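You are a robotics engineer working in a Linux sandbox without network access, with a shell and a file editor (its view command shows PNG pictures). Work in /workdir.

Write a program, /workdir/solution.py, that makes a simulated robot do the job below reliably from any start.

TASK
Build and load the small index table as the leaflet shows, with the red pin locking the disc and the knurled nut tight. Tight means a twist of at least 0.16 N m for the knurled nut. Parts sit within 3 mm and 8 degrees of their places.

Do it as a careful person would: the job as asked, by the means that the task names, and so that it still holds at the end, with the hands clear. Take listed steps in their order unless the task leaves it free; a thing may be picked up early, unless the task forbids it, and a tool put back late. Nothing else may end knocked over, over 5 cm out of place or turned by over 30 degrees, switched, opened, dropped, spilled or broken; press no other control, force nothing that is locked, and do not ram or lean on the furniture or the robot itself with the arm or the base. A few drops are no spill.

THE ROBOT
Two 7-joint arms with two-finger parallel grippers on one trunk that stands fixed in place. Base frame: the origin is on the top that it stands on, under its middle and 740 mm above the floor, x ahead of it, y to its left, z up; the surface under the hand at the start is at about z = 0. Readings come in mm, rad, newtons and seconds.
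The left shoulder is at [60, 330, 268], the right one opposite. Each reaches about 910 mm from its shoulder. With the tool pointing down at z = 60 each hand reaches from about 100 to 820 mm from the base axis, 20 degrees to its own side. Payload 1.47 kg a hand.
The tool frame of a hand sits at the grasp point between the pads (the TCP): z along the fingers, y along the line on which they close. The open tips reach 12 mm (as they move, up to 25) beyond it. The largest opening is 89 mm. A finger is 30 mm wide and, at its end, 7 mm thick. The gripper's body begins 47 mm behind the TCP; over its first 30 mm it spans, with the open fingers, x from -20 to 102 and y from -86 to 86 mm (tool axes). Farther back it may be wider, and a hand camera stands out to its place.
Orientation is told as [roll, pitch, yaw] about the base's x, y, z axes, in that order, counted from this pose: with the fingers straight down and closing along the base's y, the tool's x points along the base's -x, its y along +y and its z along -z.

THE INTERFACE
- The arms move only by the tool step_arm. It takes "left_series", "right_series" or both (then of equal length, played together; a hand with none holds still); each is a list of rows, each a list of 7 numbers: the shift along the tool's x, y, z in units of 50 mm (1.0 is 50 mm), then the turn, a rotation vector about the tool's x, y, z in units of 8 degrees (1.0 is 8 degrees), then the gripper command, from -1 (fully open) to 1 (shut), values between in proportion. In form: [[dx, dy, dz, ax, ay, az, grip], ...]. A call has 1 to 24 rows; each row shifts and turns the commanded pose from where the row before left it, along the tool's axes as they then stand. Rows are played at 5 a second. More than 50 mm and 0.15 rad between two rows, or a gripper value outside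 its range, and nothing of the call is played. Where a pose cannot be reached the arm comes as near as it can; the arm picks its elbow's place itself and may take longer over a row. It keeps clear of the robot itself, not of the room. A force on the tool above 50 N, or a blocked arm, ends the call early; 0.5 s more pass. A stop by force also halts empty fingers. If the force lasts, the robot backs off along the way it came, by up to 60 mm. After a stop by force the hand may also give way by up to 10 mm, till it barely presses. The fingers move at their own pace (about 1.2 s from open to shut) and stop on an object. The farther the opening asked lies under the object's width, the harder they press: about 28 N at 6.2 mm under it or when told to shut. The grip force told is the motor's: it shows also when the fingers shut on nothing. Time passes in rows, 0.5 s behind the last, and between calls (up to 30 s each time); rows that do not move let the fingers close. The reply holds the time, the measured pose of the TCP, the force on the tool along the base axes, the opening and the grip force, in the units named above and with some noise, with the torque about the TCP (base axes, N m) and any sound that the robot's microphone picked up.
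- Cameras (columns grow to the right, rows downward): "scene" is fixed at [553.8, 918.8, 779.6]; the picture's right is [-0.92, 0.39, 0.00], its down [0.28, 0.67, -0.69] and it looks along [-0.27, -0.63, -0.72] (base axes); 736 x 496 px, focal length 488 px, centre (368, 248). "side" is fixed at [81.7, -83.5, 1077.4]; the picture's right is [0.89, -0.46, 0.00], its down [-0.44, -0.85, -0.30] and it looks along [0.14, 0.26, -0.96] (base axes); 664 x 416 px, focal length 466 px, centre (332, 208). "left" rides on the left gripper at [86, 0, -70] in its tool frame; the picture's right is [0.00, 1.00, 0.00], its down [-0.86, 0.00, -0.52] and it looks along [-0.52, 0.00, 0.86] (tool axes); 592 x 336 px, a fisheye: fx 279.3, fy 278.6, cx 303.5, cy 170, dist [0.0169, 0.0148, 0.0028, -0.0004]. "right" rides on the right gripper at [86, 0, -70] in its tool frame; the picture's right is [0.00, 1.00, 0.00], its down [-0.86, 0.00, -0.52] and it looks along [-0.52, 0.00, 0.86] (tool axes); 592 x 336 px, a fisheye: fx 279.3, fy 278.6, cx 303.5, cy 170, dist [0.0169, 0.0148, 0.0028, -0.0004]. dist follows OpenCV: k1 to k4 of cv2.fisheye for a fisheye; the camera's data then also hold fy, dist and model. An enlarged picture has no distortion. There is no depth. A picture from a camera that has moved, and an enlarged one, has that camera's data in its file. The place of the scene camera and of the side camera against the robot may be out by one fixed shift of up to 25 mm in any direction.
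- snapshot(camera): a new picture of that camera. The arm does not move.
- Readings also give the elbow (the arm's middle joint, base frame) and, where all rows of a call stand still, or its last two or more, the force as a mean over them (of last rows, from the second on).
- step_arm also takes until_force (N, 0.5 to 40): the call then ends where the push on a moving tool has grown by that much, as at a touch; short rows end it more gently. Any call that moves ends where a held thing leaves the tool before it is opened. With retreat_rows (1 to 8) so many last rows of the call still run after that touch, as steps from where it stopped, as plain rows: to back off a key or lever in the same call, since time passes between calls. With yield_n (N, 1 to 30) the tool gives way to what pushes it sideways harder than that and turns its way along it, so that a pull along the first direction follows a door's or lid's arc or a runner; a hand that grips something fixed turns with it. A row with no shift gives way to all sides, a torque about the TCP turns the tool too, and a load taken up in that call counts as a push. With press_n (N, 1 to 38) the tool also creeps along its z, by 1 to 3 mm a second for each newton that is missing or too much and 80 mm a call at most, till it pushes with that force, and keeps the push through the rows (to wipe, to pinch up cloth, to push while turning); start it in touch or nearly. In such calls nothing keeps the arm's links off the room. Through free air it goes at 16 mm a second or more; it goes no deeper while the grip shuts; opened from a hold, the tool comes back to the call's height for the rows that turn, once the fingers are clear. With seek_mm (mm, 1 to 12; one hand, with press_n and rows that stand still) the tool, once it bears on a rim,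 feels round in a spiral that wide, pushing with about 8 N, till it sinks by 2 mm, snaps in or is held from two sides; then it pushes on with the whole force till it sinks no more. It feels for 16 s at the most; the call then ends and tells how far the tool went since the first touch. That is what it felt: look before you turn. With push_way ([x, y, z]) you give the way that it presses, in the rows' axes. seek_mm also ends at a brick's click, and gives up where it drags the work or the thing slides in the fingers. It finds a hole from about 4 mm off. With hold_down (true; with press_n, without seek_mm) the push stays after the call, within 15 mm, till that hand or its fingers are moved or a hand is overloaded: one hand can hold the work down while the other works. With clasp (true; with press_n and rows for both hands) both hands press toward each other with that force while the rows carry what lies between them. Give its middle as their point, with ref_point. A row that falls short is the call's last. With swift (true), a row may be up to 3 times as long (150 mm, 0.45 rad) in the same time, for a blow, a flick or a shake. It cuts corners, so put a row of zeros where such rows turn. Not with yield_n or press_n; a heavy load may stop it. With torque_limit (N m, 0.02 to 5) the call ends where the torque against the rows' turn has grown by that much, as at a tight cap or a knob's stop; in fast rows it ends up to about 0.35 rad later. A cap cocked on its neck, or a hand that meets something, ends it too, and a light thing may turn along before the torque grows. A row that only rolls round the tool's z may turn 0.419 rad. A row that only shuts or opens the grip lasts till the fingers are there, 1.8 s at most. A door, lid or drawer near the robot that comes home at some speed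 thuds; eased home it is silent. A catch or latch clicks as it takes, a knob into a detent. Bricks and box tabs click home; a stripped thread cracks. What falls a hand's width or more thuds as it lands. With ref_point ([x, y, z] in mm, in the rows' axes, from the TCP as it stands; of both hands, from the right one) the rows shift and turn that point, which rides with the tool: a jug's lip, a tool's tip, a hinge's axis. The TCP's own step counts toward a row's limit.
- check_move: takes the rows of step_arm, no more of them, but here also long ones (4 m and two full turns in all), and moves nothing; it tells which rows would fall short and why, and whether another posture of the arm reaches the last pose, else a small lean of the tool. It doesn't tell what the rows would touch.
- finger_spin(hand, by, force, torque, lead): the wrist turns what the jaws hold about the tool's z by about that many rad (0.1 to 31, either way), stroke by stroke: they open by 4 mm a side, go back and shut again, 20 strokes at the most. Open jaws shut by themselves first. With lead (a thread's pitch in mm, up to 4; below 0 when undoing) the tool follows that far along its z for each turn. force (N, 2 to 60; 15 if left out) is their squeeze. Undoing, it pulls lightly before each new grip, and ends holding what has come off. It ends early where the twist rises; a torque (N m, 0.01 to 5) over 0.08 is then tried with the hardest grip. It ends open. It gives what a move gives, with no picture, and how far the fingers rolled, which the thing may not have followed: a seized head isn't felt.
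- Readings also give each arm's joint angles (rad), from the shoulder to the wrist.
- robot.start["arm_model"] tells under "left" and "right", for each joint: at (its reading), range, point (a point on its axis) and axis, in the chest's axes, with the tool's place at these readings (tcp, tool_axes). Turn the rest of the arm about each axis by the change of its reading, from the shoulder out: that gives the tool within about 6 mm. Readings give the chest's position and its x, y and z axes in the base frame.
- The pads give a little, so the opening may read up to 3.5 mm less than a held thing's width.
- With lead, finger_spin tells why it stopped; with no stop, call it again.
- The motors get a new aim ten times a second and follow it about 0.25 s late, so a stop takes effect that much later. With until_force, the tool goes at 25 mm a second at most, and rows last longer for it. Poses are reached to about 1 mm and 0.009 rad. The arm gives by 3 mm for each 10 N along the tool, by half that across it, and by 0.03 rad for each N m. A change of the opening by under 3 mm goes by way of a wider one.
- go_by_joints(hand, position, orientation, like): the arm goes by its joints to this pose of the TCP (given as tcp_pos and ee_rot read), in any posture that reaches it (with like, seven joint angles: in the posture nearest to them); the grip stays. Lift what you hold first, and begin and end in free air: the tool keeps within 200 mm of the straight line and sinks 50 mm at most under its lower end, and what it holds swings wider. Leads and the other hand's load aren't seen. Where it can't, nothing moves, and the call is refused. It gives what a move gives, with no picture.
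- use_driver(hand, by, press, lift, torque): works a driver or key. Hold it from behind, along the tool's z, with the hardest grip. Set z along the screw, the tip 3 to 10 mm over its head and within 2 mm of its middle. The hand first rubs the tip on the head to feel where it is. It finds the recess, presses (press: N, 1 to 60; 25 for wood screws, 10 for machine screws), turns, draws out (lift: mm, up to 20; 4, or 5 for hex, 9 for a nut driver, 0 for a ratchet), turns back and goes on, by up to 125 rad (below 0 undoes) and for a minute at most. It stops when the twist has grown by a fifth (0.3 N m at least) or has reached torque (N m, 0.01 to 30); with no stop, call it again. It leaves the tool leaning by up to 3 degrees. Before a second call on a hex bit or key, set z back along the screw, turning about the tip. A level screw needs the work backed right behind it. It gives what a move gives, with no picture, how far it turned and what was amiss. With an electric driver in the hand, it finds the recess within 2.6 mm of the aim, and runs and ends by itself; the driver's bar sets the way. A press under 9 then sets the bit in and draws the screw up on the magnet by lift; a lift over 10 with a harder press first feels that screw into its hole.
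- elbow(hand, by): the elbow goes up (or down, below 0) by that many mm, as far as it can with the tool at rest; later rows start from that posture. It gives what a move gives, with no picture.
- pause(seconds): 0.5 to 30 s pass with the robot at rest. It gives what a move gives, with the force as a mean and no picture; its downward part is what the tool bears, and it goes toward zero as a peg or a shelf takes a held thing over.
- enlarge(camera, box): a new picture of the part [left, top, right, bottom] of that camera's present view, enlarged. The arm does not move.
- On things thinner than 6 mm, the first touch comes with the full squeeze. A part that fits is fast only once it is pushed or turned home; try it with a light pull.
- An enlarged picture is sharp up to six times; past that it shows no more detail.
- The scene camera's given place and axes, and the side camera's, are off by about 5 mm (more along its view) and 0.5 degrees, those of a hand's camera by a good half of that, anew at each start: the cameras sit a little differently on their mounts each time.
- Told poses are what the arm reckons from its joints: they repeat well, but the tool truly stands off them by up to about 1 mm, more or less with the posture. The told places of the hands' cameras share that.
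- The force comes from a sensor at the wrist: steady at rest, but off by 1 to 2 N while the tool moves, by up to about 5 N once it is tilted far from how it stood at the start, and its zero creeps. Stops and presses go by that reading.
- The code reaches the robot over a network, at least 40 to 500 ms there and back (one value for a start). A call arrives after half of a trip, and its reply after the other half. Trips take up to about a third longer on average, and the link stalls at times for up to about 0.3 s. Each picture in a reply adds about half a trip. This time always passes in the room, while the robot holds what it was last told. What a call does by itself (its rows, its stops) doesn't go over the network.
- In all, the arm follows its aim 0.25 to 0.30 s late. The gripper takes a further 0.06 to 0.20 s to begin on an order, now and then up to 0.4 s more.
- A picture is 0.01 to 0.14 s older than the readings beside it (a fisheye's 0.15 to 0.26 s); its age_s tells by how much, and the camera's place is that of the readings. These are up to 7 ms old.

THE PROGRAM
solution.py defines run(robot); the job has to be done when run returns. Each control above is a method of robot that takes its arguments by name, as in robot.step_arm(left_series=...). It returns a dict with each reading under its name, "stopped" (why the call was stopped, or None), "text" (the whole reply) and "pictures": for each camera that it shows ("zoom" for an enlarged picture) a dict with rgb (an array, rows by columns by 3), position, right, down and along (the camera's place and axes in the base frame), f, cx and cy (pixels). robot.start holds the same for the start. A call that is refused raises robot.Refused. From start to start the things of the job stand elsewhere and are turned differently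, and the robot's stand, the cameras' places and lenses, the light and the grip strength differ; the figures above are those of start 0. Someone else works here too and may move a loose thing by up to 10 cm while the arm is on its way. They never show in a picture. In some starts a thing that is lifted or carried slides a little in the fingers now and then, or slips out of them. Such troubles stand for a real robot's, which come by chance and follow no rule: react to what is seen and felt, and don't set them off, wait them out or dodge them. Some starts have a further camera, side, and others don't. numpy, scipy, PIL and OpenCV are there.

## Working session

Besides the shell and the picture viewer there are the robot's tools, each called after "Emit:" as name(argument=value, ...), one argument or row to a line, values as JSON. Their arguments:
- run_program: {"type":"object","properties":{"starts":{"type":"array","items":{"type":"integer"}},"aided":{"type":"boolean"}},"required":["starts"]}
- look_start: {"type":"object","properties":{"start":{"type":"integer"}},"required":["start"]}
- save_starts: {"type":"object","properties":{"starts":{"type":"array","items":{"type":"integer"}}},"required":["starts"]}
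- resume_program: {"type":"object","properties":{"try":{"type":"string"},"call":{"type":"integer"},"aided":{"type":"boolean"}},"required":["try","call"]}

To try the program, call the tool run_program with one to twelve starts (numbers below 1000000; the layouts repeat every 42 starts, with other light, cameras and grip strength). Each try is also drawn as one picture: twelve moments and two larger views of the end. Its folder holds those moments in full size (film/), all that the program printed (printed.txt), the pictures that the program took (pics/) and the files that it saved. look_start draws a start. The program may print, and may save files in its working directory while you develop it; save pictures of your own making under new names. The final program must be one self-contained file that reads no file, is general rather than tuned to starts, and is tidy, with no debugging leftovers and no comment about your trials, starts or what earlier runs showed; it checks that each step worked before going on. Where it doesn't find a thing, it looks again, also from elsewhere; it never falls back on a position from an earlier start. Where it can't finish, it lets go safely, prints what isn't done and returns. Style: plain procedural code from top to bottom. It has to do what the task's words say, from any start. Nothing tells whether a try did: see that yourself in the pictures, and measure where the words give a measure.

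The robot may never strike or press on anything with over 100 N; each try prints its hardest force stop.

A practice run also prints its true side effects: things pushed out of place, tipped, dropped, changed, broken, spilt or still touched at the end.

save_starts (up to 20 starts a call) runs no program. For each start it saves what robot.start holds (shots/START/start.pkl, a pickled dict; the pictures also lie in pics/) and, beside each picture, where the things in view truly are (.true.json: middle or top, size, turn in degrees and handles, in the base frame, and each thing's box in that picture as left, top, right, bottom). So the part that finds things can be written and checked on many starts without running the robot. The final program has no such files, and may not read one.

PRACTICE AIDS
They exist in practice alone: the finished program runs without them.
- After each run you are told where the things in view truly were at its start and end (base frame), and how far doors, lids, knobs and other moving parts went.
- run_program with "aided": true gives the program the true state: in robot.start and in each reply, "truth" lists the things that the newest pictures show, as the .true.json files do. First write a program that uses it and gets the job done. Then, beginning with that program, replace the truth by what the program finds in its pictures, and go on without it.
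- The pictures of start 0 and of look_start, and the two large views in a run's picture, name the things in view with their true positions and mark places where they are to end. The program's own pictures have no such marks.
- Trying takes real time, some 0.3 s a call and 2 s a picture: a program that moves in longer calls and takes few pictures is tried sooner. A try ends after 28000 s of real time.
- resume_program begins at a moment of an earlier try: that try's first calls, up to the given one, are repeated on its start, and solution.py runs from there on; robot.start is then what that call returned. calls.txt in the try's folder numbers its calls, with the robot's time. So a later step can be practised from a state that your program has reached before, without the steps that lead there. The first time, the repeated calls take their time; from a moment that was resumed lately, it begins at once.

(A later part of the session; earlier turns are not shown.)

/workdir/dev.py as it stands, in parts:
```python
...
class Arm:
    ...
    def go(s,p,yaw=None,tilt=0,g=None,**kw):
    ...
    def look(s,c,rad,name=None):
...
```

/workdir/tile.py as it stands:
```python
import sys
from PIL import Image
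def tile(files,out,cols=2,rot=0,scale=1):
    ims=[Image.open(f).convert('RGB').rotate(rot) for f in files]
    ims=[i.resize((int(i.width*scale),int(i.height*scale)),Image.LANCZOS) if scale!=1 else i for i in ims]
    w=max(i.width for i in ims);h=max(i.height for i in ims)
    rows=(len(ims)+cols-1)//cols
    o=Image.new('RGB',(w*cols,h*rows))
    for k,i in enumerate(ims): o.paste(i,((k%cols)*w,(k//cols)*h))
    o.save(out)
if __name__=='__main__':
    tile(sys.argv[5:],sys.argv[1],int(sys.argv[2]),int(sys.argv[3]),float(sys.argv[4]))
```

Emit:
run_program(
  starts=[0],
)

```text
start 0: the program crashed; ended at 175 s after 105 calls; force stops 0; side effects: none; picture: runs/008_start0/film.png
truly, at the start (base frame, mm): index table base middle [305.0, 205.0, 66.0], turned -90.0 degrees; thrust bearing middle [182.0, 396.0, 7.0], turned -13.0 degrees; spindle spacer middle [193.0, 538.0, 8.0], turned 15.0 degrees; lock block middle [432.0, 362.0, 10.0], turned 153.0 degrees; lock bush middle [170.0, 251.0, 11.0], turned -140.0 degrees; index disc middle [402.0, 498.0, 11.0], turned 99.0 degrees; hub cover middle [356.0, 669.0, 5.0], turned -11.0 degrees; nest block middle [85.0, 99.0, 7.0], turned 67.0 degrees; test piece middle [122.0, -22.0, 11.0], turned 121.0 degrees; nest block middle [313.0, -6.0, 7.0], turned 152.0 degrees; test piece middle [395.0, -22.0, 11.0], turned 70.0 degrees; nest block middle [474.0, 203.0, 7.0], turned 131.0 degrees; test piece middle [394.0, -150.0, 11.0], turned -62.0 degrees; nest block middle [117.0, 179.0, 7.0], turned 9.0 degrees; test piece middle [230.0, -55.0, 11.0], turned 59.0 degrees; sensor arm middle [479.0, 105.0, 13.0], turned 116.0 degrees
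truly, at the end (base frame, mm): index table base middle [305.0, 205.0, 66.0], turned -90.0 degrees; thrust bearing middle [182.0, 396.0, 7.0], turned -13.0 degrees; spindle spacer middle [193.0, 538.0, 8.0], turned 15.0 degrees; lock block middle [432.0, 362.0, 10.0], turned 153.0 degrees; lock bush middle [170.0, 251.0, 11.0], turned -140.0 degrees; index disc middle [402.0, 498.0, 11.0], turned 99.0 degrees; hub cover middle [356.0, 669.0, 5.0], turned -11.0 degrees; nest block middle [85.0, 99.0, 7.0], turned 67.0 degrees; test piece middle [122.0, -22.0, 11.0], turned 121.0 degrees; nest block middle [313.0, -6.0, 7.0], turned 152.0 degrees; test piece middle [395.0, -22.0, 11.0], turned 70.0 degrees; nest block middle [474.0, 203.0, 7.0], turned 131.0 degrees; test piece middle [394.0, -150.0, 11.0], turned -62.0 degrees; nest block middle [117.0, 179.0, 7.0], turned 9.0 degrees; test piece middle [230.0, -55.0, 11.0], turned 59.0 degrees; sensor arm middle [479.0, 105.0, 13.0], turned 116.0 degrees
time_s: 8.0
left_tcp_pos: [394.9, 239.8, 300.5]
left_ee_rot: [0.003, -0.002, 1.573]
left_force: [0.0, 0.2, 0.3]
left_wrist_torque: [-0.03, 0.0, 0.0]
left_width: 88.8
left_gripper_force: 0.0
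left_joint angles: [0.632, -0.471, -0.298, 2.258, -0.138, 1.34, -1.173]
left_elbow: [-2.0, 395.0, 551.9]
left hand out of reach, approached as far as the arm can: row 1
right_tcp_pos: [199.8, -600.1, 401.0]
right_ee_rot: [-0.002, -0.002, -1.571]
right_force: [0.0, -0.6, 0.4]
right_wrist_torque: [0.1, 0.0, 0.0]
right_width: 88.8
right_gripper_force: 0.1
right_joint angles: [0.152, -0.862, -0.663, 2.004, -0.51, 1.845, -2.039]
right_elbow: [-129.0, -390.9, 490.0]
chest position: [-0.1, 0.1, 268.0]
chest axes: [[1.0, 0.0, 0.0], [0.0, 1.0, 0.0], [0.0, 0.0, 1.0]]
Traceback (most recent call last):
  File "solution.py", line 25, in run
    R.go([300,50,200],-20); R.look([170,251,11],25,'bush_r')
                            ~~~~~~^^^^^^^^^^^^^^^^^^^^^^^^^^
  File "/workdir/dev.py", line 32, in look
    p=s.robot.enlarge(camera=s.h,box=[int(b) for b in box])['pictures']['zoom']
      ~~~~~~~~~~~~~~~^^^^^^^^^^^^^^^^^^^^^^^^^^^^^^^^^^^^^^
Refused: -44 is not a number from 0 to 336
```

```bash
cd /workdir; cd runs/008_start0; ls *.png | tr '\n' ' '; python3 ../../tile.py ../../pics/a.png 4 0 0.8 block_60.png cover_180.png nut_60.png spacer_180.png nest_60.png arm_60.png piece_60.png piece_180.png sensor_60.png pin_60.png pin_180.png holder_60.png bearing_200.png bearing_215.png bush_150.png bush_r.png
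```

```text
arm_180.png arm_300.png arm_60.png bearing_150.png bearing_200.png block_180.png block_300.png block_60.png bush_110.png bush_150.png cover_180.png cover_300.png cover_60.png film.png holder_180.png holder_300.png holder_60.png nest_180.png nest_300.png nest_60.png nut_180.png nut_300.png nut_60.png piece_180.png piece_300.png piece_60.png pin_180.png pin_300.png pin_60.png sensor_180.png sensor_300.png sensor_60.png spacer_180.png spacer_300.png spacer_60.png Traceback (most recent call last):
  File "/workdir/runs/008_start0/../../tile.py", line 12, in <module>
    tile(sys.argv[5:],sys.argv[1],int(sys.argv[2]),int(sys.argv[3]),float(sys.argv[4]))
    ~~~~^^^^^^^^^^^^^^^^^^^^^^^^^^^^^^^^^^^^^^^^^^^^^^^^^^^^^^^^^^^^^^^^^^^^^^^^^^^^^^^
  File "/workdir/runs/008_start0/../../tile.py", line 4, in tile
    ims=[Image.open(f).convert('RGB').rotate(rot) for f in files]
         ~~~~~~~~~~^^^
    fp = builtins.open(filename, "rb")
FileNotFoundError: [Errno 2] No such file or directory: 'bearing_215.png'
```

View /workdir/pics/a.png

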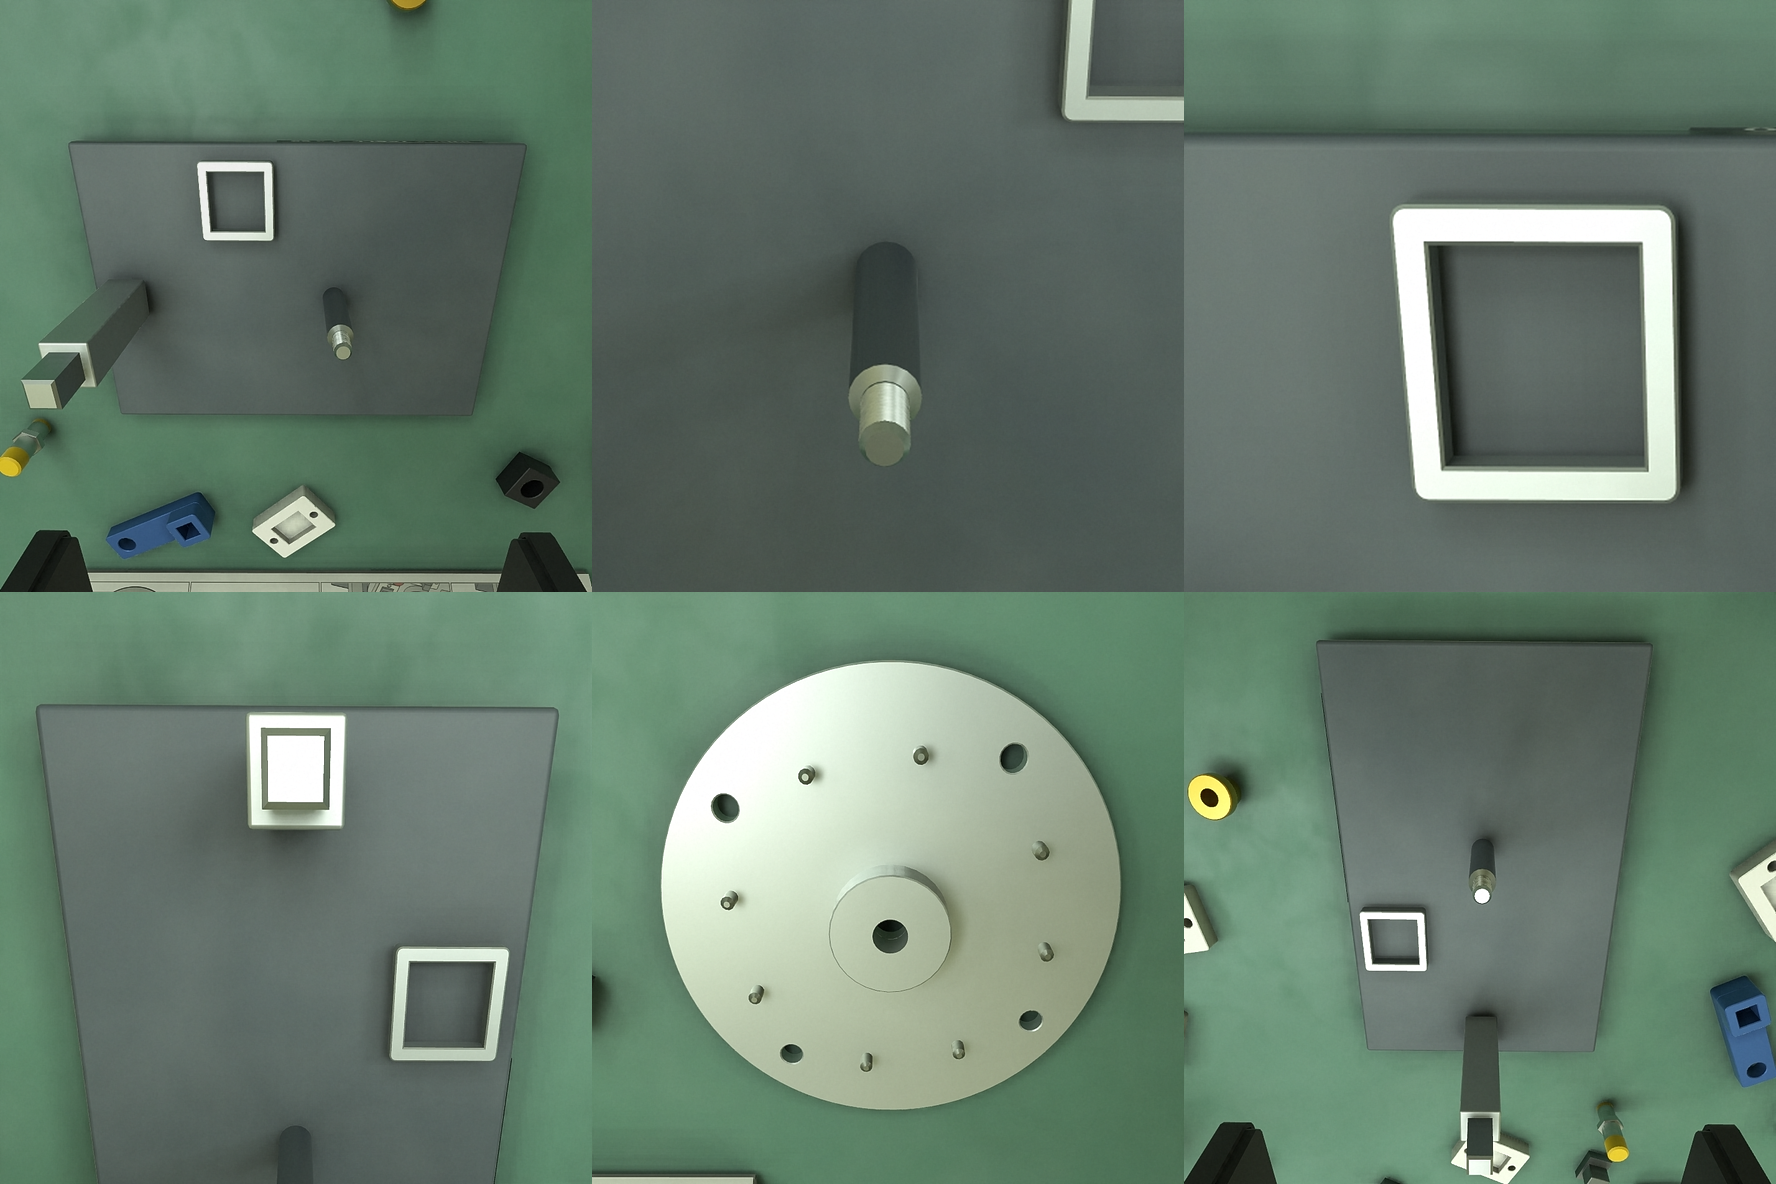

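```bash
cd /workdir; cd runs/008_start0; python3 ../../tile.py ../../pics/a.png 4 0 0.75 block_60.png cover_180.png nut_60.png spacer_180.png nest_60.png arm_60.png piece_60.png piece_180.png sensor_60.png pin_60.png pin_180.png holder_60.png bearing_200.png bearing_150.png bush_150.png sensor_180.png
```

```text
(no output)
```

View /workdir/pics/a.png

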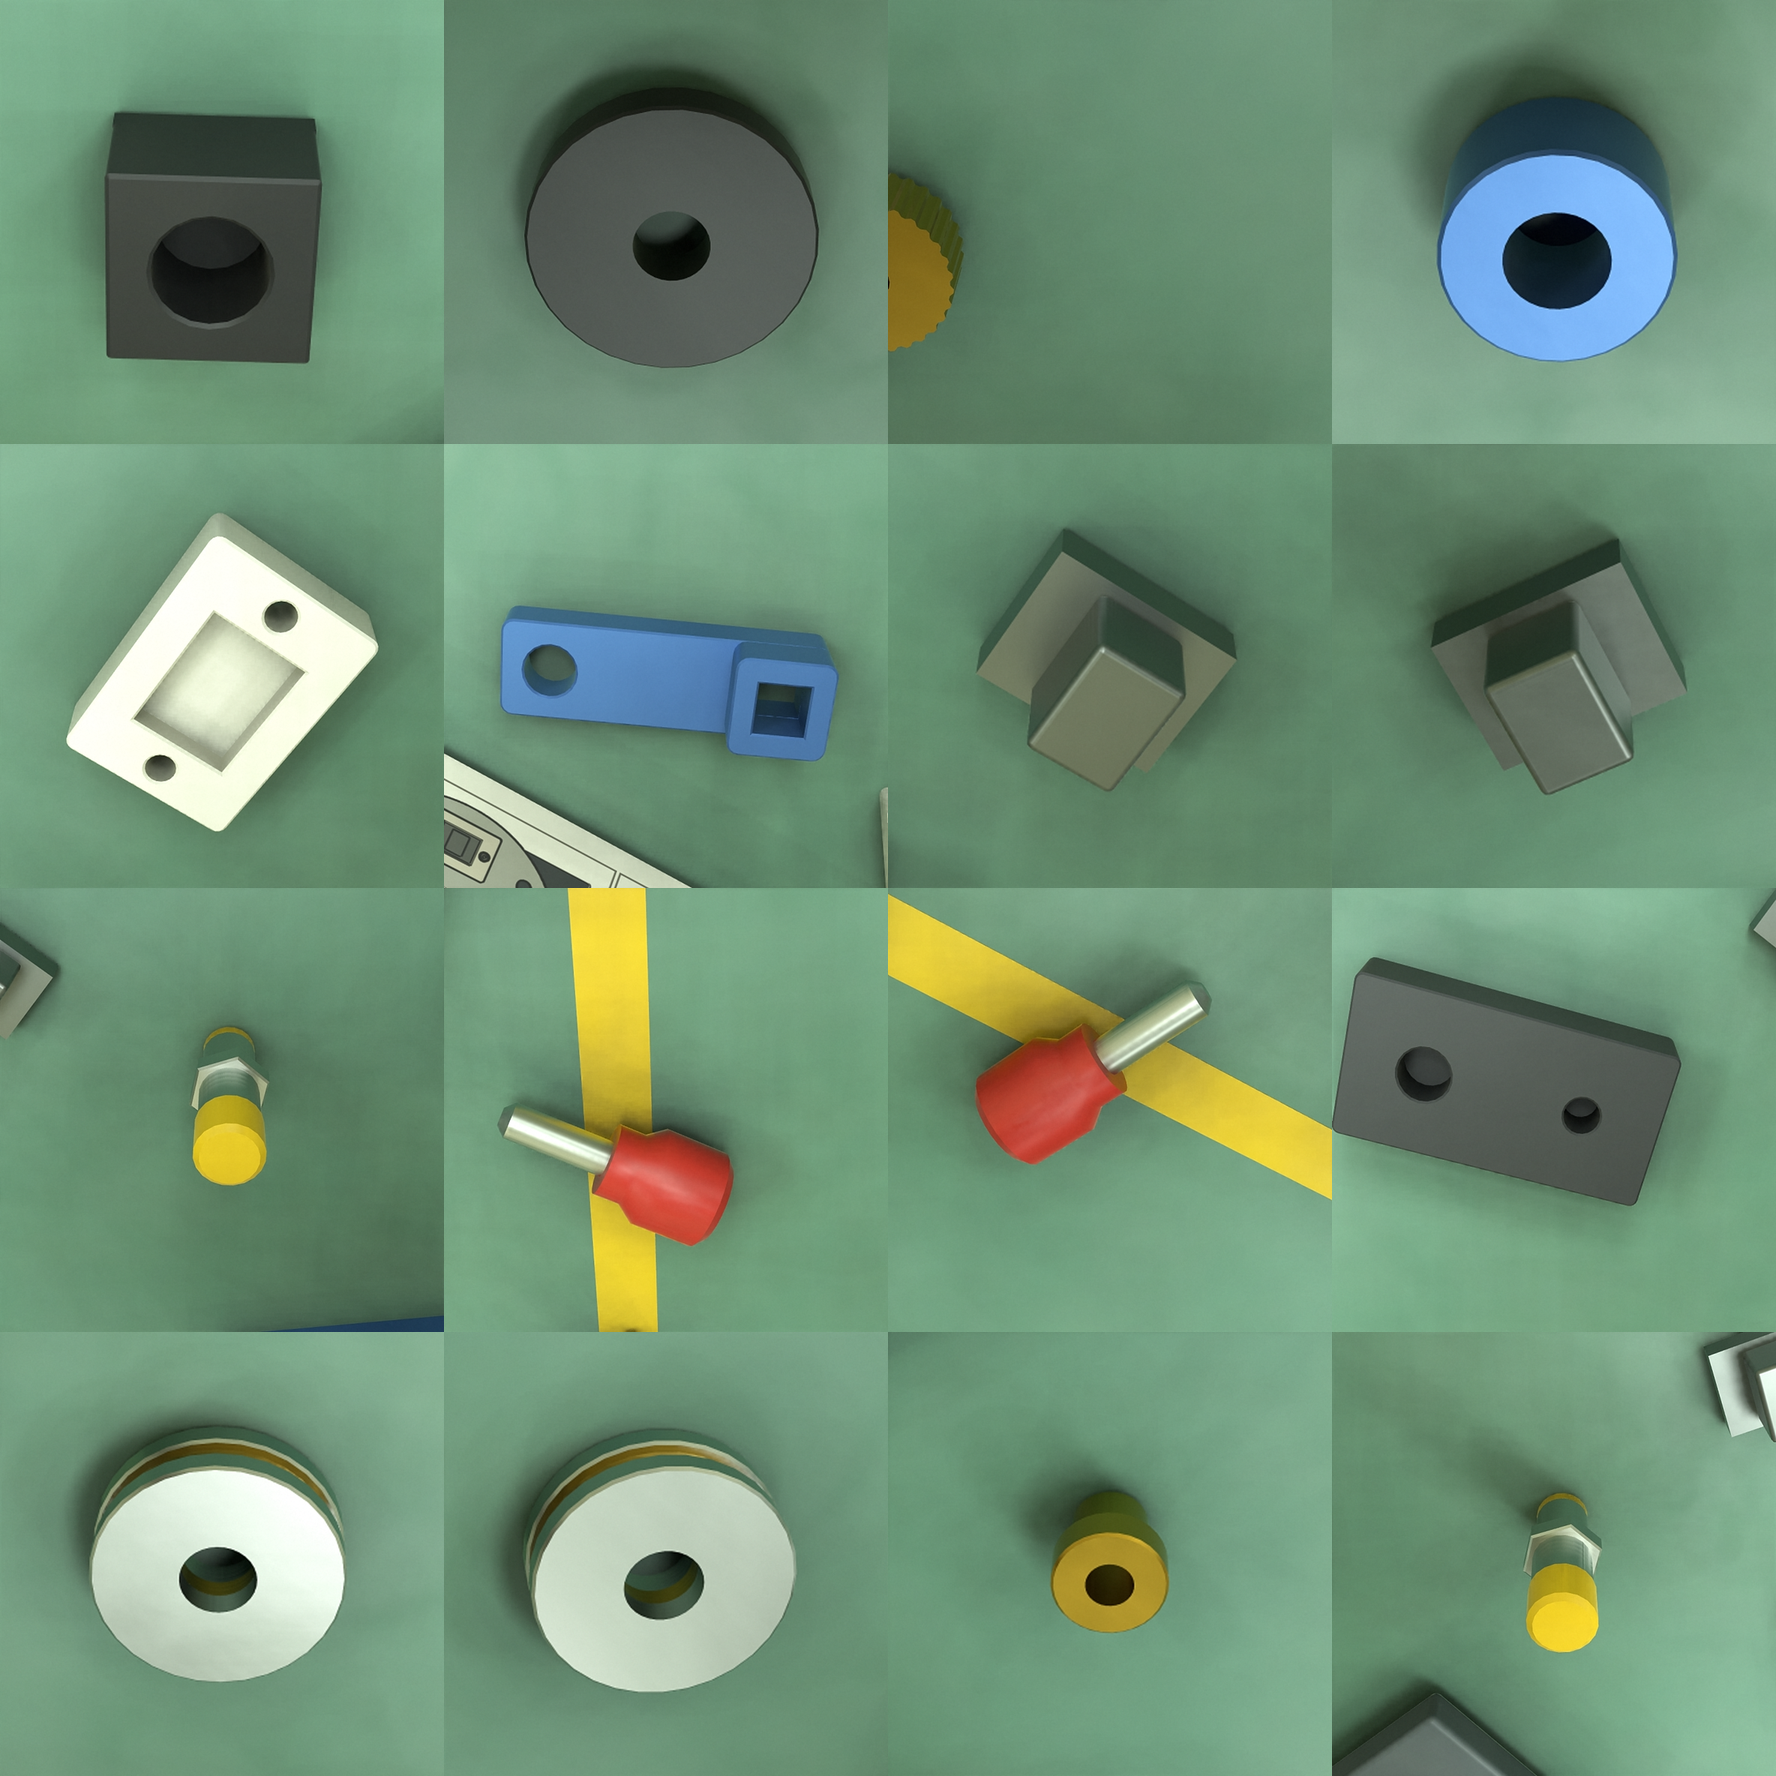

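```bash
cd /workdir
cat > meas.py <<'E'
"""dev tool: joint fit of dims, poses and mount to the saved close-ups"""
import numpy as np, cv2, pickle, glob, os, json
from scipy.spatial.transform import Rotation as Ro
from scipy.ndimage import map_coordinates
np.set_printoptions(precision=2,suppress=True,linewidth=200)
def T(p=(0,0,0),R=np.eye(3)):
    M=np.eye(4);M[:3,:3]=R;M[:3,3]=p;return M
def rv(v): return Ro.from_rotvec(v,degrees=True).as_matrix()
MOUNT=T([86.4,0,-69.2],np.array([[0,1,0],[-.8558,0,-.5173],[-.5173,0,.8558]]).T)
def load(f):
    p=pickle.load(open(f,'rb'))
    U,_,V=np.linalg.svd(np.c_[p['right'],p['down'],p['along']])
    p['cam']=T(p['position'],U@V);p['img']=cv2.GaussianBlur(p['rgb'].astype(np.float32),(0,0),0.8);p['name']=f
    return p
# solid: (shape, lx, ly, z0, z1, x, y, flags)  flags: t top, b bottom, v vertical, s solid
def edges(sol,eye):
    P=[];D=[];I=[]
    for k,(sh,lx,ly,z0,z1,x,y,fl) in enumerate(sol):
        for f,z in(('t',z1),('b',z0)):
            if f not in fl: continue
            if sh=='o':
                a=np.arange(48)*np.pi/24;c,s=np.cos(a),np.sin(a)
                P.append(np.c_[x+c*lx/2,y+s*lx/2,z+0*a]);D.append(np.c_[-s,c,0*a])
            else:
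                t=np.linspace(-.38,.38,12);o=np.ones(12)
                for g in(-1,1):
                    P+=[np.c_[x+t*lx,y+g*ly/2*o,z*o],np.c_[x+g*lx/2*o,y+t*ly,z*o]];D+=[np.c_[o,0*o,0*o],np.c_[0*o,o,0*o]]
        if 'v' in fl:
            zz=z0+(z1-z0)*np.linspace(.15,.85,8);o=np.ones(8)
            if sh=='o':
                a=np.arctan2(eye[1]-y,eye[0]-x);b=np.arccos(min(1,lx/2/np.hypot(eye[1]-y,eye[0]-x)))
                cs=[(x+lx/2*np.cos(a+g*b),y+lx/2*np.sin(a+g*b)) for g in(-1,1)]
            else: cs=[(x+g*lx/2,y+h*ly/2) for g in(-1,1) for h in(-1,1)]
            for cx,cy in cs: P.append(np.c_[cx*o,cy*o,zz]);D.append(np.c_[0*o,0*o,o])
    return np.vstack(P),np.vstack(D)
def hidden(sol,P,eye,m=0.4):
    d=eye-P;d=np.where(abs(d)<1e-9,1e-9,d);h=np.zeros(len(P),bool)
    for sh,lx,ly,z0,z1,x,y,fl in sol:
        if 's' not in fl: continue
        a=(z0+m-P[:,2])/d[:,2];b=(z1-m-P[:,2])/d[:,2];lo=np.maximum(np.minimum(a,b),0);hi=np.minimum(np.maximum(a,b),1)
        q=P[:,:2]-[x,y]
        if sh=='o':
            A=(d[:,:2]**2).sum(1);B=(q*d[:,:2]).sum(1);C=(q**2).sum(1)-(lx/2-m)**2;S=B*B-A*C;s=np.sqrt(np.maximum(S,0))
            lo=np.maximum(lo,(-B-s)/A);hi=np.minimum(hi,(-B+s)/A)
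        else:
            e=np.array([lx,ly])/2-m;a=(-e-q)/d[:,:2];b=(e-q)/d[:,:2]
            lo=np.maximum(lo,np.minimum(a,b).max(1));hi=np.minimum(hi,np.maximum(a,b).min(1))
        h|=hi>lo
    return h
def proj(p,M,P):
    Q=P@M[:3,:3].T+M[:3,3];return Q[:,:2]/Q[:,2:]*p['f']+[p['cx'],p['cy']]
def search(p,uv,n,L,off=0.0):
    s=np.arange(-int(L)-3,int(L)+4);t=np.c_[-n[:,1],n[:,0]];prof=0
    for k in(-2,0,2):
        g=(uv[:,None]-off+n[:,None]*s[None,:,None]+k*t[:,None]).astype(np.float32)
        prof=prof+cv2.remap(p['img'],g[...,0],g[...,1],cv2.INTER_LINEAR,borderMode=cv2.BORDER_REPLICATE)/3
    G=np.linalg.norm(prof[:,2:]-prof[:,:-2],axis=2)/2;s=s[1:-1]
    pk=(G[:,1:-1]>=G[:,:-2])&(G[:,1:-1]>G[:,2:])
    sc=np.sqrt(G[:,1:-1])*pk*np.exp(-.5*(s[1:-1]/L)**2*2);i=sc.argmax(1)+1;r=np.arange(len(i))
    a,b,c=G[r,i-1],G[r,i],G[r,i+1];d=s[i]+.5*(a-c)/np.minimum(a-2*b+c,-1e-6)
    return d,b*(sc.max(1)>0)
def solve(items,par,free,Ls=(3,2,1.5,1,.7,.7,.5,.5),prior={},off=0.0):
    """items: (pic, fn(par)->(solids,pose))"""
    def geo(par,p,fn):
        sol,pose=fn(par);m=p.get('hand','')
        cam=p['cam']@np.linalg.inv(MOUNT)@T([par.get(m+k,0) for k in('mx','my','mz')])@MOUNT@T(R=rv([par.get(m+k,0) for k in('ra','rb','rc')]))
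        M=np.linalg.inv(cam)@pose;eye=np.linalg.inv(M)[:3,3];P,D=edges(sol,eye)
        return sol,M,eye,P,D
    p0=dict(par)
    for L in Ls:
        obs=[]
        for p,fn in items:
            sol,M,eye,P,D=geo(par,p,fn);uv=proj(p,M,P);t=proj(p,M,P+.1*D)-uv;t/=np.linalg.norm(t,axis=1)[:,None];n=np.c_[-t[:,1],t[:,0]]
            ok=~hidden(sol,P,eye)&(uv>4).all(1)&(uv<587).all(1);k=p['f']/np.linalg.norm(P-eye,axis=1)
            d,g=search(p,uv,n,max(2,L*np.median(k)),off);ok&=g>2
            obs.append((ok,uv+d[:,None]*n,n,k))
        def res(par):
            out=[]
            for (p,fn),(ok,q,n,k) in zip(items,obs):
                sol,M,eye,P,D=geo(par,p,fn);out.append((((proj(p,M,P)-q)*n).sum(1)/k)[ok])
            return np.concatenate(out)
        r=res(par);J=np.array([(res({**par,k:par[k]+.01})-r)/.01 for k in free]).T;dx=np.zeros(len(free))
        W=np.array([1/prior.get(k,10)**2*.2 for k in free]);e=np.array([par[k]-p0[k] for k in free])
        for it in range(8):
            w=1/(1+((r+J@dx)/(L*.3))**2);dx=-np.linalg.solve(J.T@(J*w[:,None])+np.diag(W),J.T@(w*r)+W*e)
        for k,v in zip(free,dx): par[k]+=v
    r=r+J@dx
    print('n',len(r),'med',np.median(abs(r)).round(3),' '.join(f'{k}={par[k]:.2f}' for k in free))
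    ims=[]
    for p,fn in items:
        sol,M,eye,P,D=geo(par,p,fn);im=p['rgb'].copy()
        for u in proj(p,M,P)[~hidden(sol,P,eye)]-off: cv2.circle(im,tuple(int(round(x*16)) for x in u),20,(255,0,255),-1,cv2.LINE_AA,4)
        ims.append(im)
    return ims
def sheet(ims,out,cols=4,s=.75):
    ims=[cv2.resize(i,None,fx=s,fy=s,interpolation=cv2.INTER_AREA) for i in ims]
    while len(ims)%cols: ims.append(ims[0]*0)
    cv2.imwrite(out,np.vstack([np.hstack(ims[i:i+cols]) for i in range(0,len(ims),cols)])[...,::-1])
def flat(q,pre=''): return T([q[pre+'x'],q[pre+'y'],0],rv([0,0,q.get(pre+'a',0)]))
E
cat > m1.py <<'E'
from meas import *
def base(q):
    h=q['h']
    return [('b',q['lx'],q['ly'],0,h,0,0,'tbs'),('b',q['so'],q['so'],h,q['sh'],q['sx'],q['sy'],'ts'),('b',q['si'],q['si'],h,q['sh'],q['sx'],q['sy'],'t'),
      ('o',q['d1'],0,h,q['z1'],q['px'],0,'tbvs'),('o',q['d2'],0,q['z1'],q['z2'],q['px'],0,'tvs'),
      ('b',q['w1'],q['w1'],h,q['z3'],q['qx'],0,'tbvs'),('b',q['w2'],q['w2'],q['z3'],q['z4'],q['qx'],0,'tvs')],flat(q)
pics=[load(f) for f in sorted(glob.glob('runs/006_start0/*.pkl')) if os.path.basename(f)[:4] in('base','spin','sock','post')]
q=dict(x=305,y=205,a=-90,mx=0,my=0,mz=0,ra=0,rb=0,rc=0,lx=220,ly=150,h=10,so=35,si=27,sh=15,sx=30,sy=-51,d1=12,z1=65,px=-20,d2=8,z2=78,w1=18,z3=108,qx=92,w2=12,z4=131)
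def tri(obs):
    A=0;b=0
    for f,u in obs:
        p=load('runs/006_start0/'+f+'.pkl');d=p['cam'][:3,:3]@[(u[0]-p['cx'])/p['f'],(u[1]-p['cy'])/p['f'],1];d/=np.linalg.norm(d);M=np.eye(3)-np.outer(d,d);A=A+M;b=b+M@p['position']
    return np.linalg.solve(A,b)
print('spindle top',tri([('base_0',(343,352)),('spindle_90',(293,442)),('base_270',(298,304))]))
print('spindle shoulder',tri([('base_0',(341,335)),('spindle_90',(293,395)),('base_270',(298,290))]))
print('socket',tri([('base_0',(236,202)),('socket_0',(354,358)),('base_270',(210,349)),('post_90',(448,412))]))
print('post top',tri([('base_0',(40,394)),('post_90',(296,178)),('base_270',(296,573))]))
print('post shoulder',tri([('base_0',(68,366)),('post_90',(296,178)),('base_270',(296,537))]))
print('plate corner',tri([('base_0',(525,146)),('base_270',(134,53))]),tri([('base_0',(70,144)),('post_90',(558,120))]))
E
python3 m1.py
```

```text
spindle top [305.02 224.05  93.37]
spindle shoulder [304.91 224.51  75.4 ]
socket [256.29 175.72  25.66]
post top [304.5  114.28 132.87]
post shoulder [304.6  114.28 109.11]
plate corner [233.24 311.49  18.87] [232.03  98.52  20.  ]
```

```bash
cd /workdir; cat >> m1.py <<'E'
q.update(h=14,sh=20,sx=30,sy=-51,px=-20,z1=72,z2=90,qx=92,z3=108)
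items=[(p,base) for p in pics]
solve(items,q,['x','y','a','mx','my','mz','h'],Ls=(8,6,4,3))
fr=[k for k in q if k not in('lx','ly','z4')]
ims=solve(items,q,fr,Ls=(4,4,3,3,2,2,1.5,1,.7,.5))
sheet([ims[i] for i in (0,2,5,6,8,10,12,14)],'pics/a.png')
json.dump(q,open('q_base.json','w'))
E
python3 m1.py | tail -2
```

```text
n 3838 med 0.5 x=305.14 y=204.65 a=-90.23 mx=2.73 my=0.03 mz=-2.31 h=13.34
n 3808 med 0.134 x=304.96 y=204.58 a=-78.32 mx=1.70 my=-17.67 mz=-3.74 ra=-0.11 rb=6.03 rc=-10.32 h=14.76 so=35.72 si=28.03 sh=22.59 sx=29.75 sy=-50.03 d1=12.10 z1=73.04 px=-20.58 d2=5.93 z2=91.27 w1=19.46 z3=105.76 qx=92.93 w2=12.17
```

View /workdir/pics/a.png

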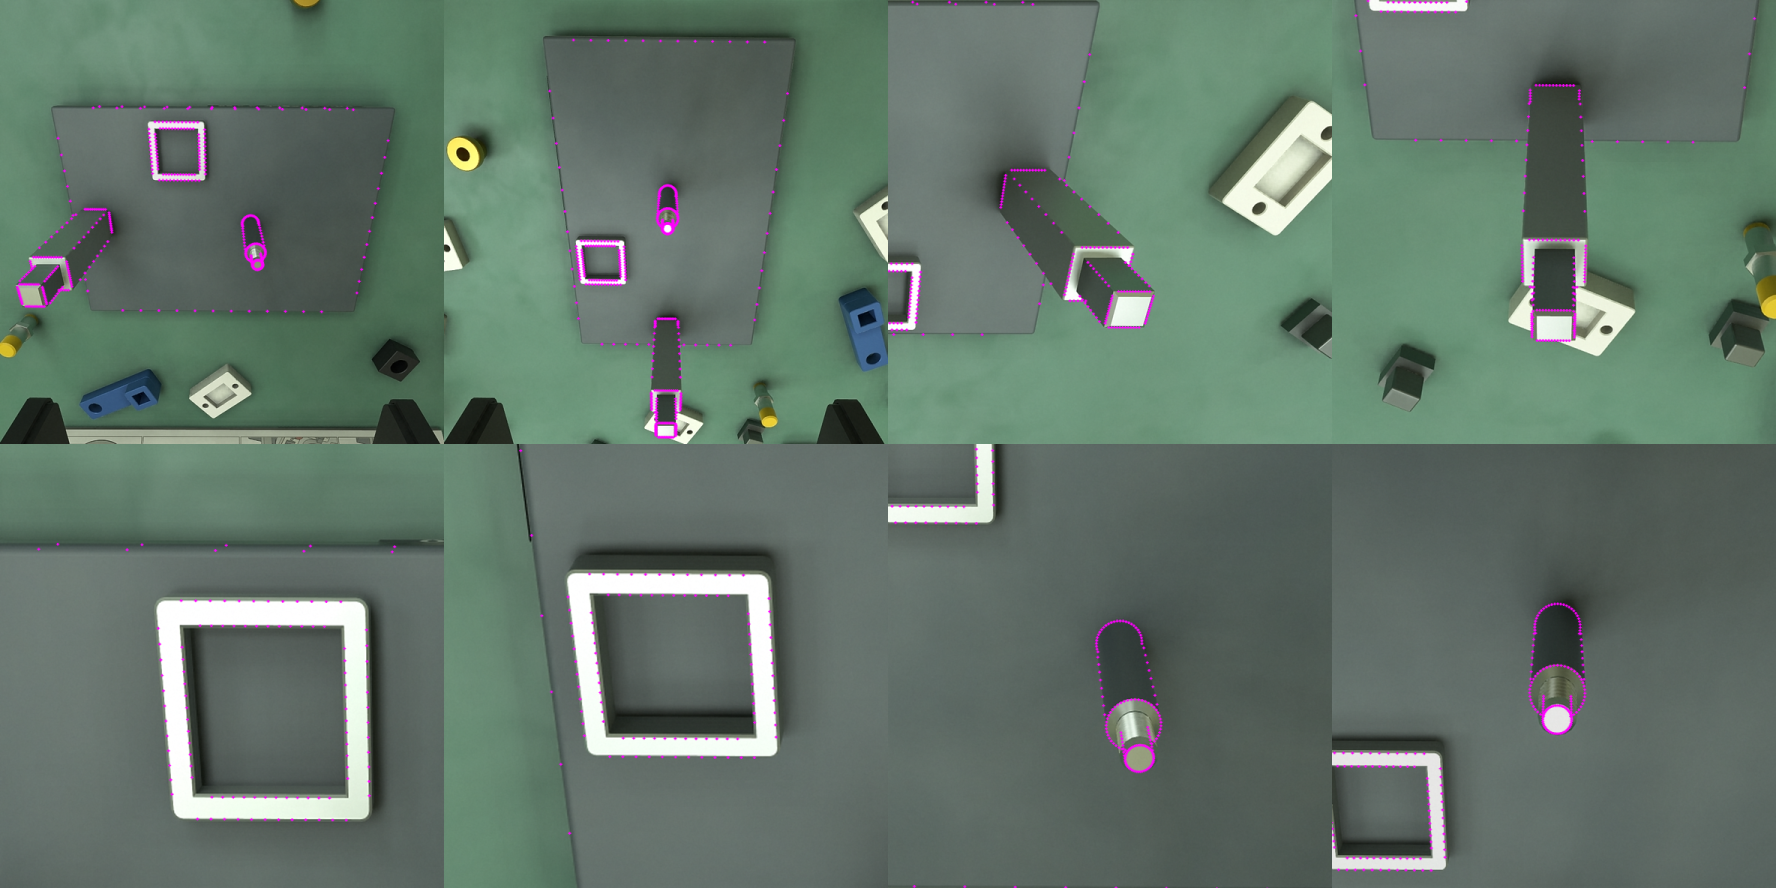

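```bash
cd /workdir; cat > solution.py <<'E'
import sys; sys.path.insert(0,'/workdir')
from dev import *
def run(robot):
    L=Arm(robot,'left');R=Arm(robot,'right')
    R.go([200,-600,400],-90)
    L.go([395,240,300],90); r=robot.elbow(hand='left',by=200)
    L.go([330,130,200],60);L.look([305,205,40],140,'base_a');L.look([305,225,60],50,'spindle_a')
    L.go([300,40,160],90);L.look([305,205,40],140,'base_b');L.look([305,225,60],50,'spindle_b');L.look([305,112,70],75,'post_b');L.look([255,175,20],35,'socket_b')
    L.go([420,200,220],180);L.look([305,205,40],140,'base_c');L.look([305,225,60],50,'spindle_c');L.look([170,251,11],25,'bush_c');L.look([255,175,20],35,'socket_c')
    L.go([400,330,220],180)
    L.go([320,396,80],180);L.look([182,396,7],33,'bearing_c')
    L.go([320,396,200],180);L.go([230,560,150],150);L.go([230,560,110],150);L.look([140,610,7],70,'nut_a')
    L.go([330,600,80],190);L.look([193,538,8],26,'spacer_c');L.look([120,610,7],70,'nut_b')
    L.go([330,640,110],270);L.look([402,498,11],100,'disc_c');L.look([402,498,11],35,'hub_c')
    L.go([330,640,220],270);L.go([400,330,220],200);L.go([450,30,220],200);L.go([450,30,100],200);L.look([313,-6,7],40,'nest_c');L.look([395,-22,11],26,'piece_c')
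    L.go([450,30,220],200);L.go([420,150,220],260);L.go([420,150,100],260);L.look([400,33,28],40,'sensor_c');L.look([395,-22,11],26,'piece_d');L.look([458,-70,10],55,'holder_c')
    L.go([420,150,220],260);L.go([330,-20,220],290);L.go([330,-20,80],290);L.look([315,-135,10],45,'pin_c')
    L.go([330,-20,220],290);L.go([400,100,250],180);L.go([400,60,250],90)
    for g in (-1,0,0.5,1):
        L.go(L.p,g=g);L.look(L.p,70,f'fing_{g}')
    R.go([350,-350,350],-90);R.go([400,-200,330],-20);R.go([400,-170,330],-270+360-360,0) if 0 else None
    L.go([480,-30,300],90,g=0)
    R.go([330,-130,330],-15,-40)
    R.go([300,-130,300],-15,-55)
    for g in (0,-1):
        L.go(L.p,g=g);R.look(L.p+[0,0,70],150,f'grip_side{g}')
    L.go(L.p,150)
    for g in (-1,0,.5):
        L.go(L.p,g=g);R.look(L.p+[0,0,70],150,f'grip_front{g}')
    pickle.dump((L.p,L.R),open('L.pk','wb'))
E
```

```text
(no output)
```

Emit:
run_program(
  starts=[0],
)

```text
start 0: the program ran to its end; ended at 86 s after 72 calls; force stops 0; side effects: none; picture: runs/009_start0/film.png
truly, at the start (base frame, mm): index table base middle [305.0, 205.0, 66.0], turned -90.0 degrees; thrust bearing middle [182.0, 396.0, 7.0], turned -13.0 degrees; spindle spacer middle [193.0, 538.0, 8.0], turned 15.0 degrees; lock block middle [432.0, 362.0, 10.0], turned 153.0 degrees; lock bush middle [170.0, 251.0, 11.0], turned -140.0 degrees; index disc middle [402.0, 498.0, 11.0], turned 99.0 degrees; hub cover middle [356.0, 669.0, 5.0], turned -11.0 degrees; nest block middle [85.0, 99.0, 7.0], turned 67.0 degrees; test piece middle [122.0, -22.0, 11.0], turned 121.0 degrees; nest block middle [313.0, -6.0, 7.0], turned 152.0 degrees; test piece middle [395.0, -22.0, 11.0], turned 70.0 degrees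; nest block middle [474.0, 203.0, 7.0], turned 131.0 degrees; test piece middle [394.0, -150.0, 11.0], turned -62.0 degrees; nest block middle [117.0, 179.0, 7.0], turned 9.0 degrees; test piece middle [230.0, -55.0, 11.0], turned 59.0 degrees; sensor arm middle [479.0, 105.0, 13.0], turned 116.0 degrees
truly, at the end (base frame, mm): index table base middle [305.0, 205.0, 66.0], turned -90.0 degrees; thrust bearing middle [182.0, 396.0, 7.0], turned -13.0 degrees; spindle spacer middle [193.0, 538.0, 8.0], turned 15.0 degrees; lock block middle [432.0, 362.0, 10.0], turned 153.0 degrees; lock bush middle [170.0, 251.0, 11.0], turned -140.0 degrees; index disc middle [402.0, 498.0, 11.0], turned 99.0 degrees; hub cover middle [356.0, 669.0, 5.0], turned -11.0 degrees; nest block middle [85.0, 99.0, 7.0], turned 67.0 degrees; test piece middle [122.0, -22.0, 11.0], turned 121.0 degrees; nest block middle [313.0, -6.0, 7.0], turned 152.0 degrees; test piece middle [395.0, -22.0, 11.0], turned 70.0 degrees; nest block middle [474.0, 203.0, 7.0], turned 131.0 degrees; test piece middle [394.0, -150.0, 11.0], turned -62.0 degrees; nest block middle [117.0, 179.0, 7.0], turned 9.0 degrees; test piece middle [230.0, -55.0, 11.0], turned 59.0 degrees; sensor arm middle [479.0, 105.0, 13.0], turned 116.0 degrees
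go [ 300. -130.  300.] -15 -55 err [ 1.  -1.2  1.3] None
```

```bash
cd /workdir; cd runs/009_start0; ls *.png | tr '\n' ' '; python3 ../../tile.py ../../pics/a.png 4 0 0.7 base_b.png spindle_b.png nut_a.png nut_b.png hub_c.png sensor_c.png pin_c.png piece_d.png bush_c.png nest_c.png fing_-1.png fing_0.5.png grip_side0.png grip_front-1.png grip_front0.png grip_front0.5.png && echo ok
```

```text
base_a.png base_b.png base_c.png bearing_c.png bush_c.png disc_c.png film.png fing_-1.png fing_0.5.png fing_0.png fing_1.png grip_front-1.png grip_front0.5.png grip_front0.png grip_side-1.png grip_side0.png holder_c.png hub_c.png nest_c.png nut_a.png nut_b.png piece_c.png piece_d.png pin_c.png post_b.png sensor_c.png socket_b.png socket_c.png spacer_c.png spindle_a.png spindle_b.png spindle_c.png ok
```

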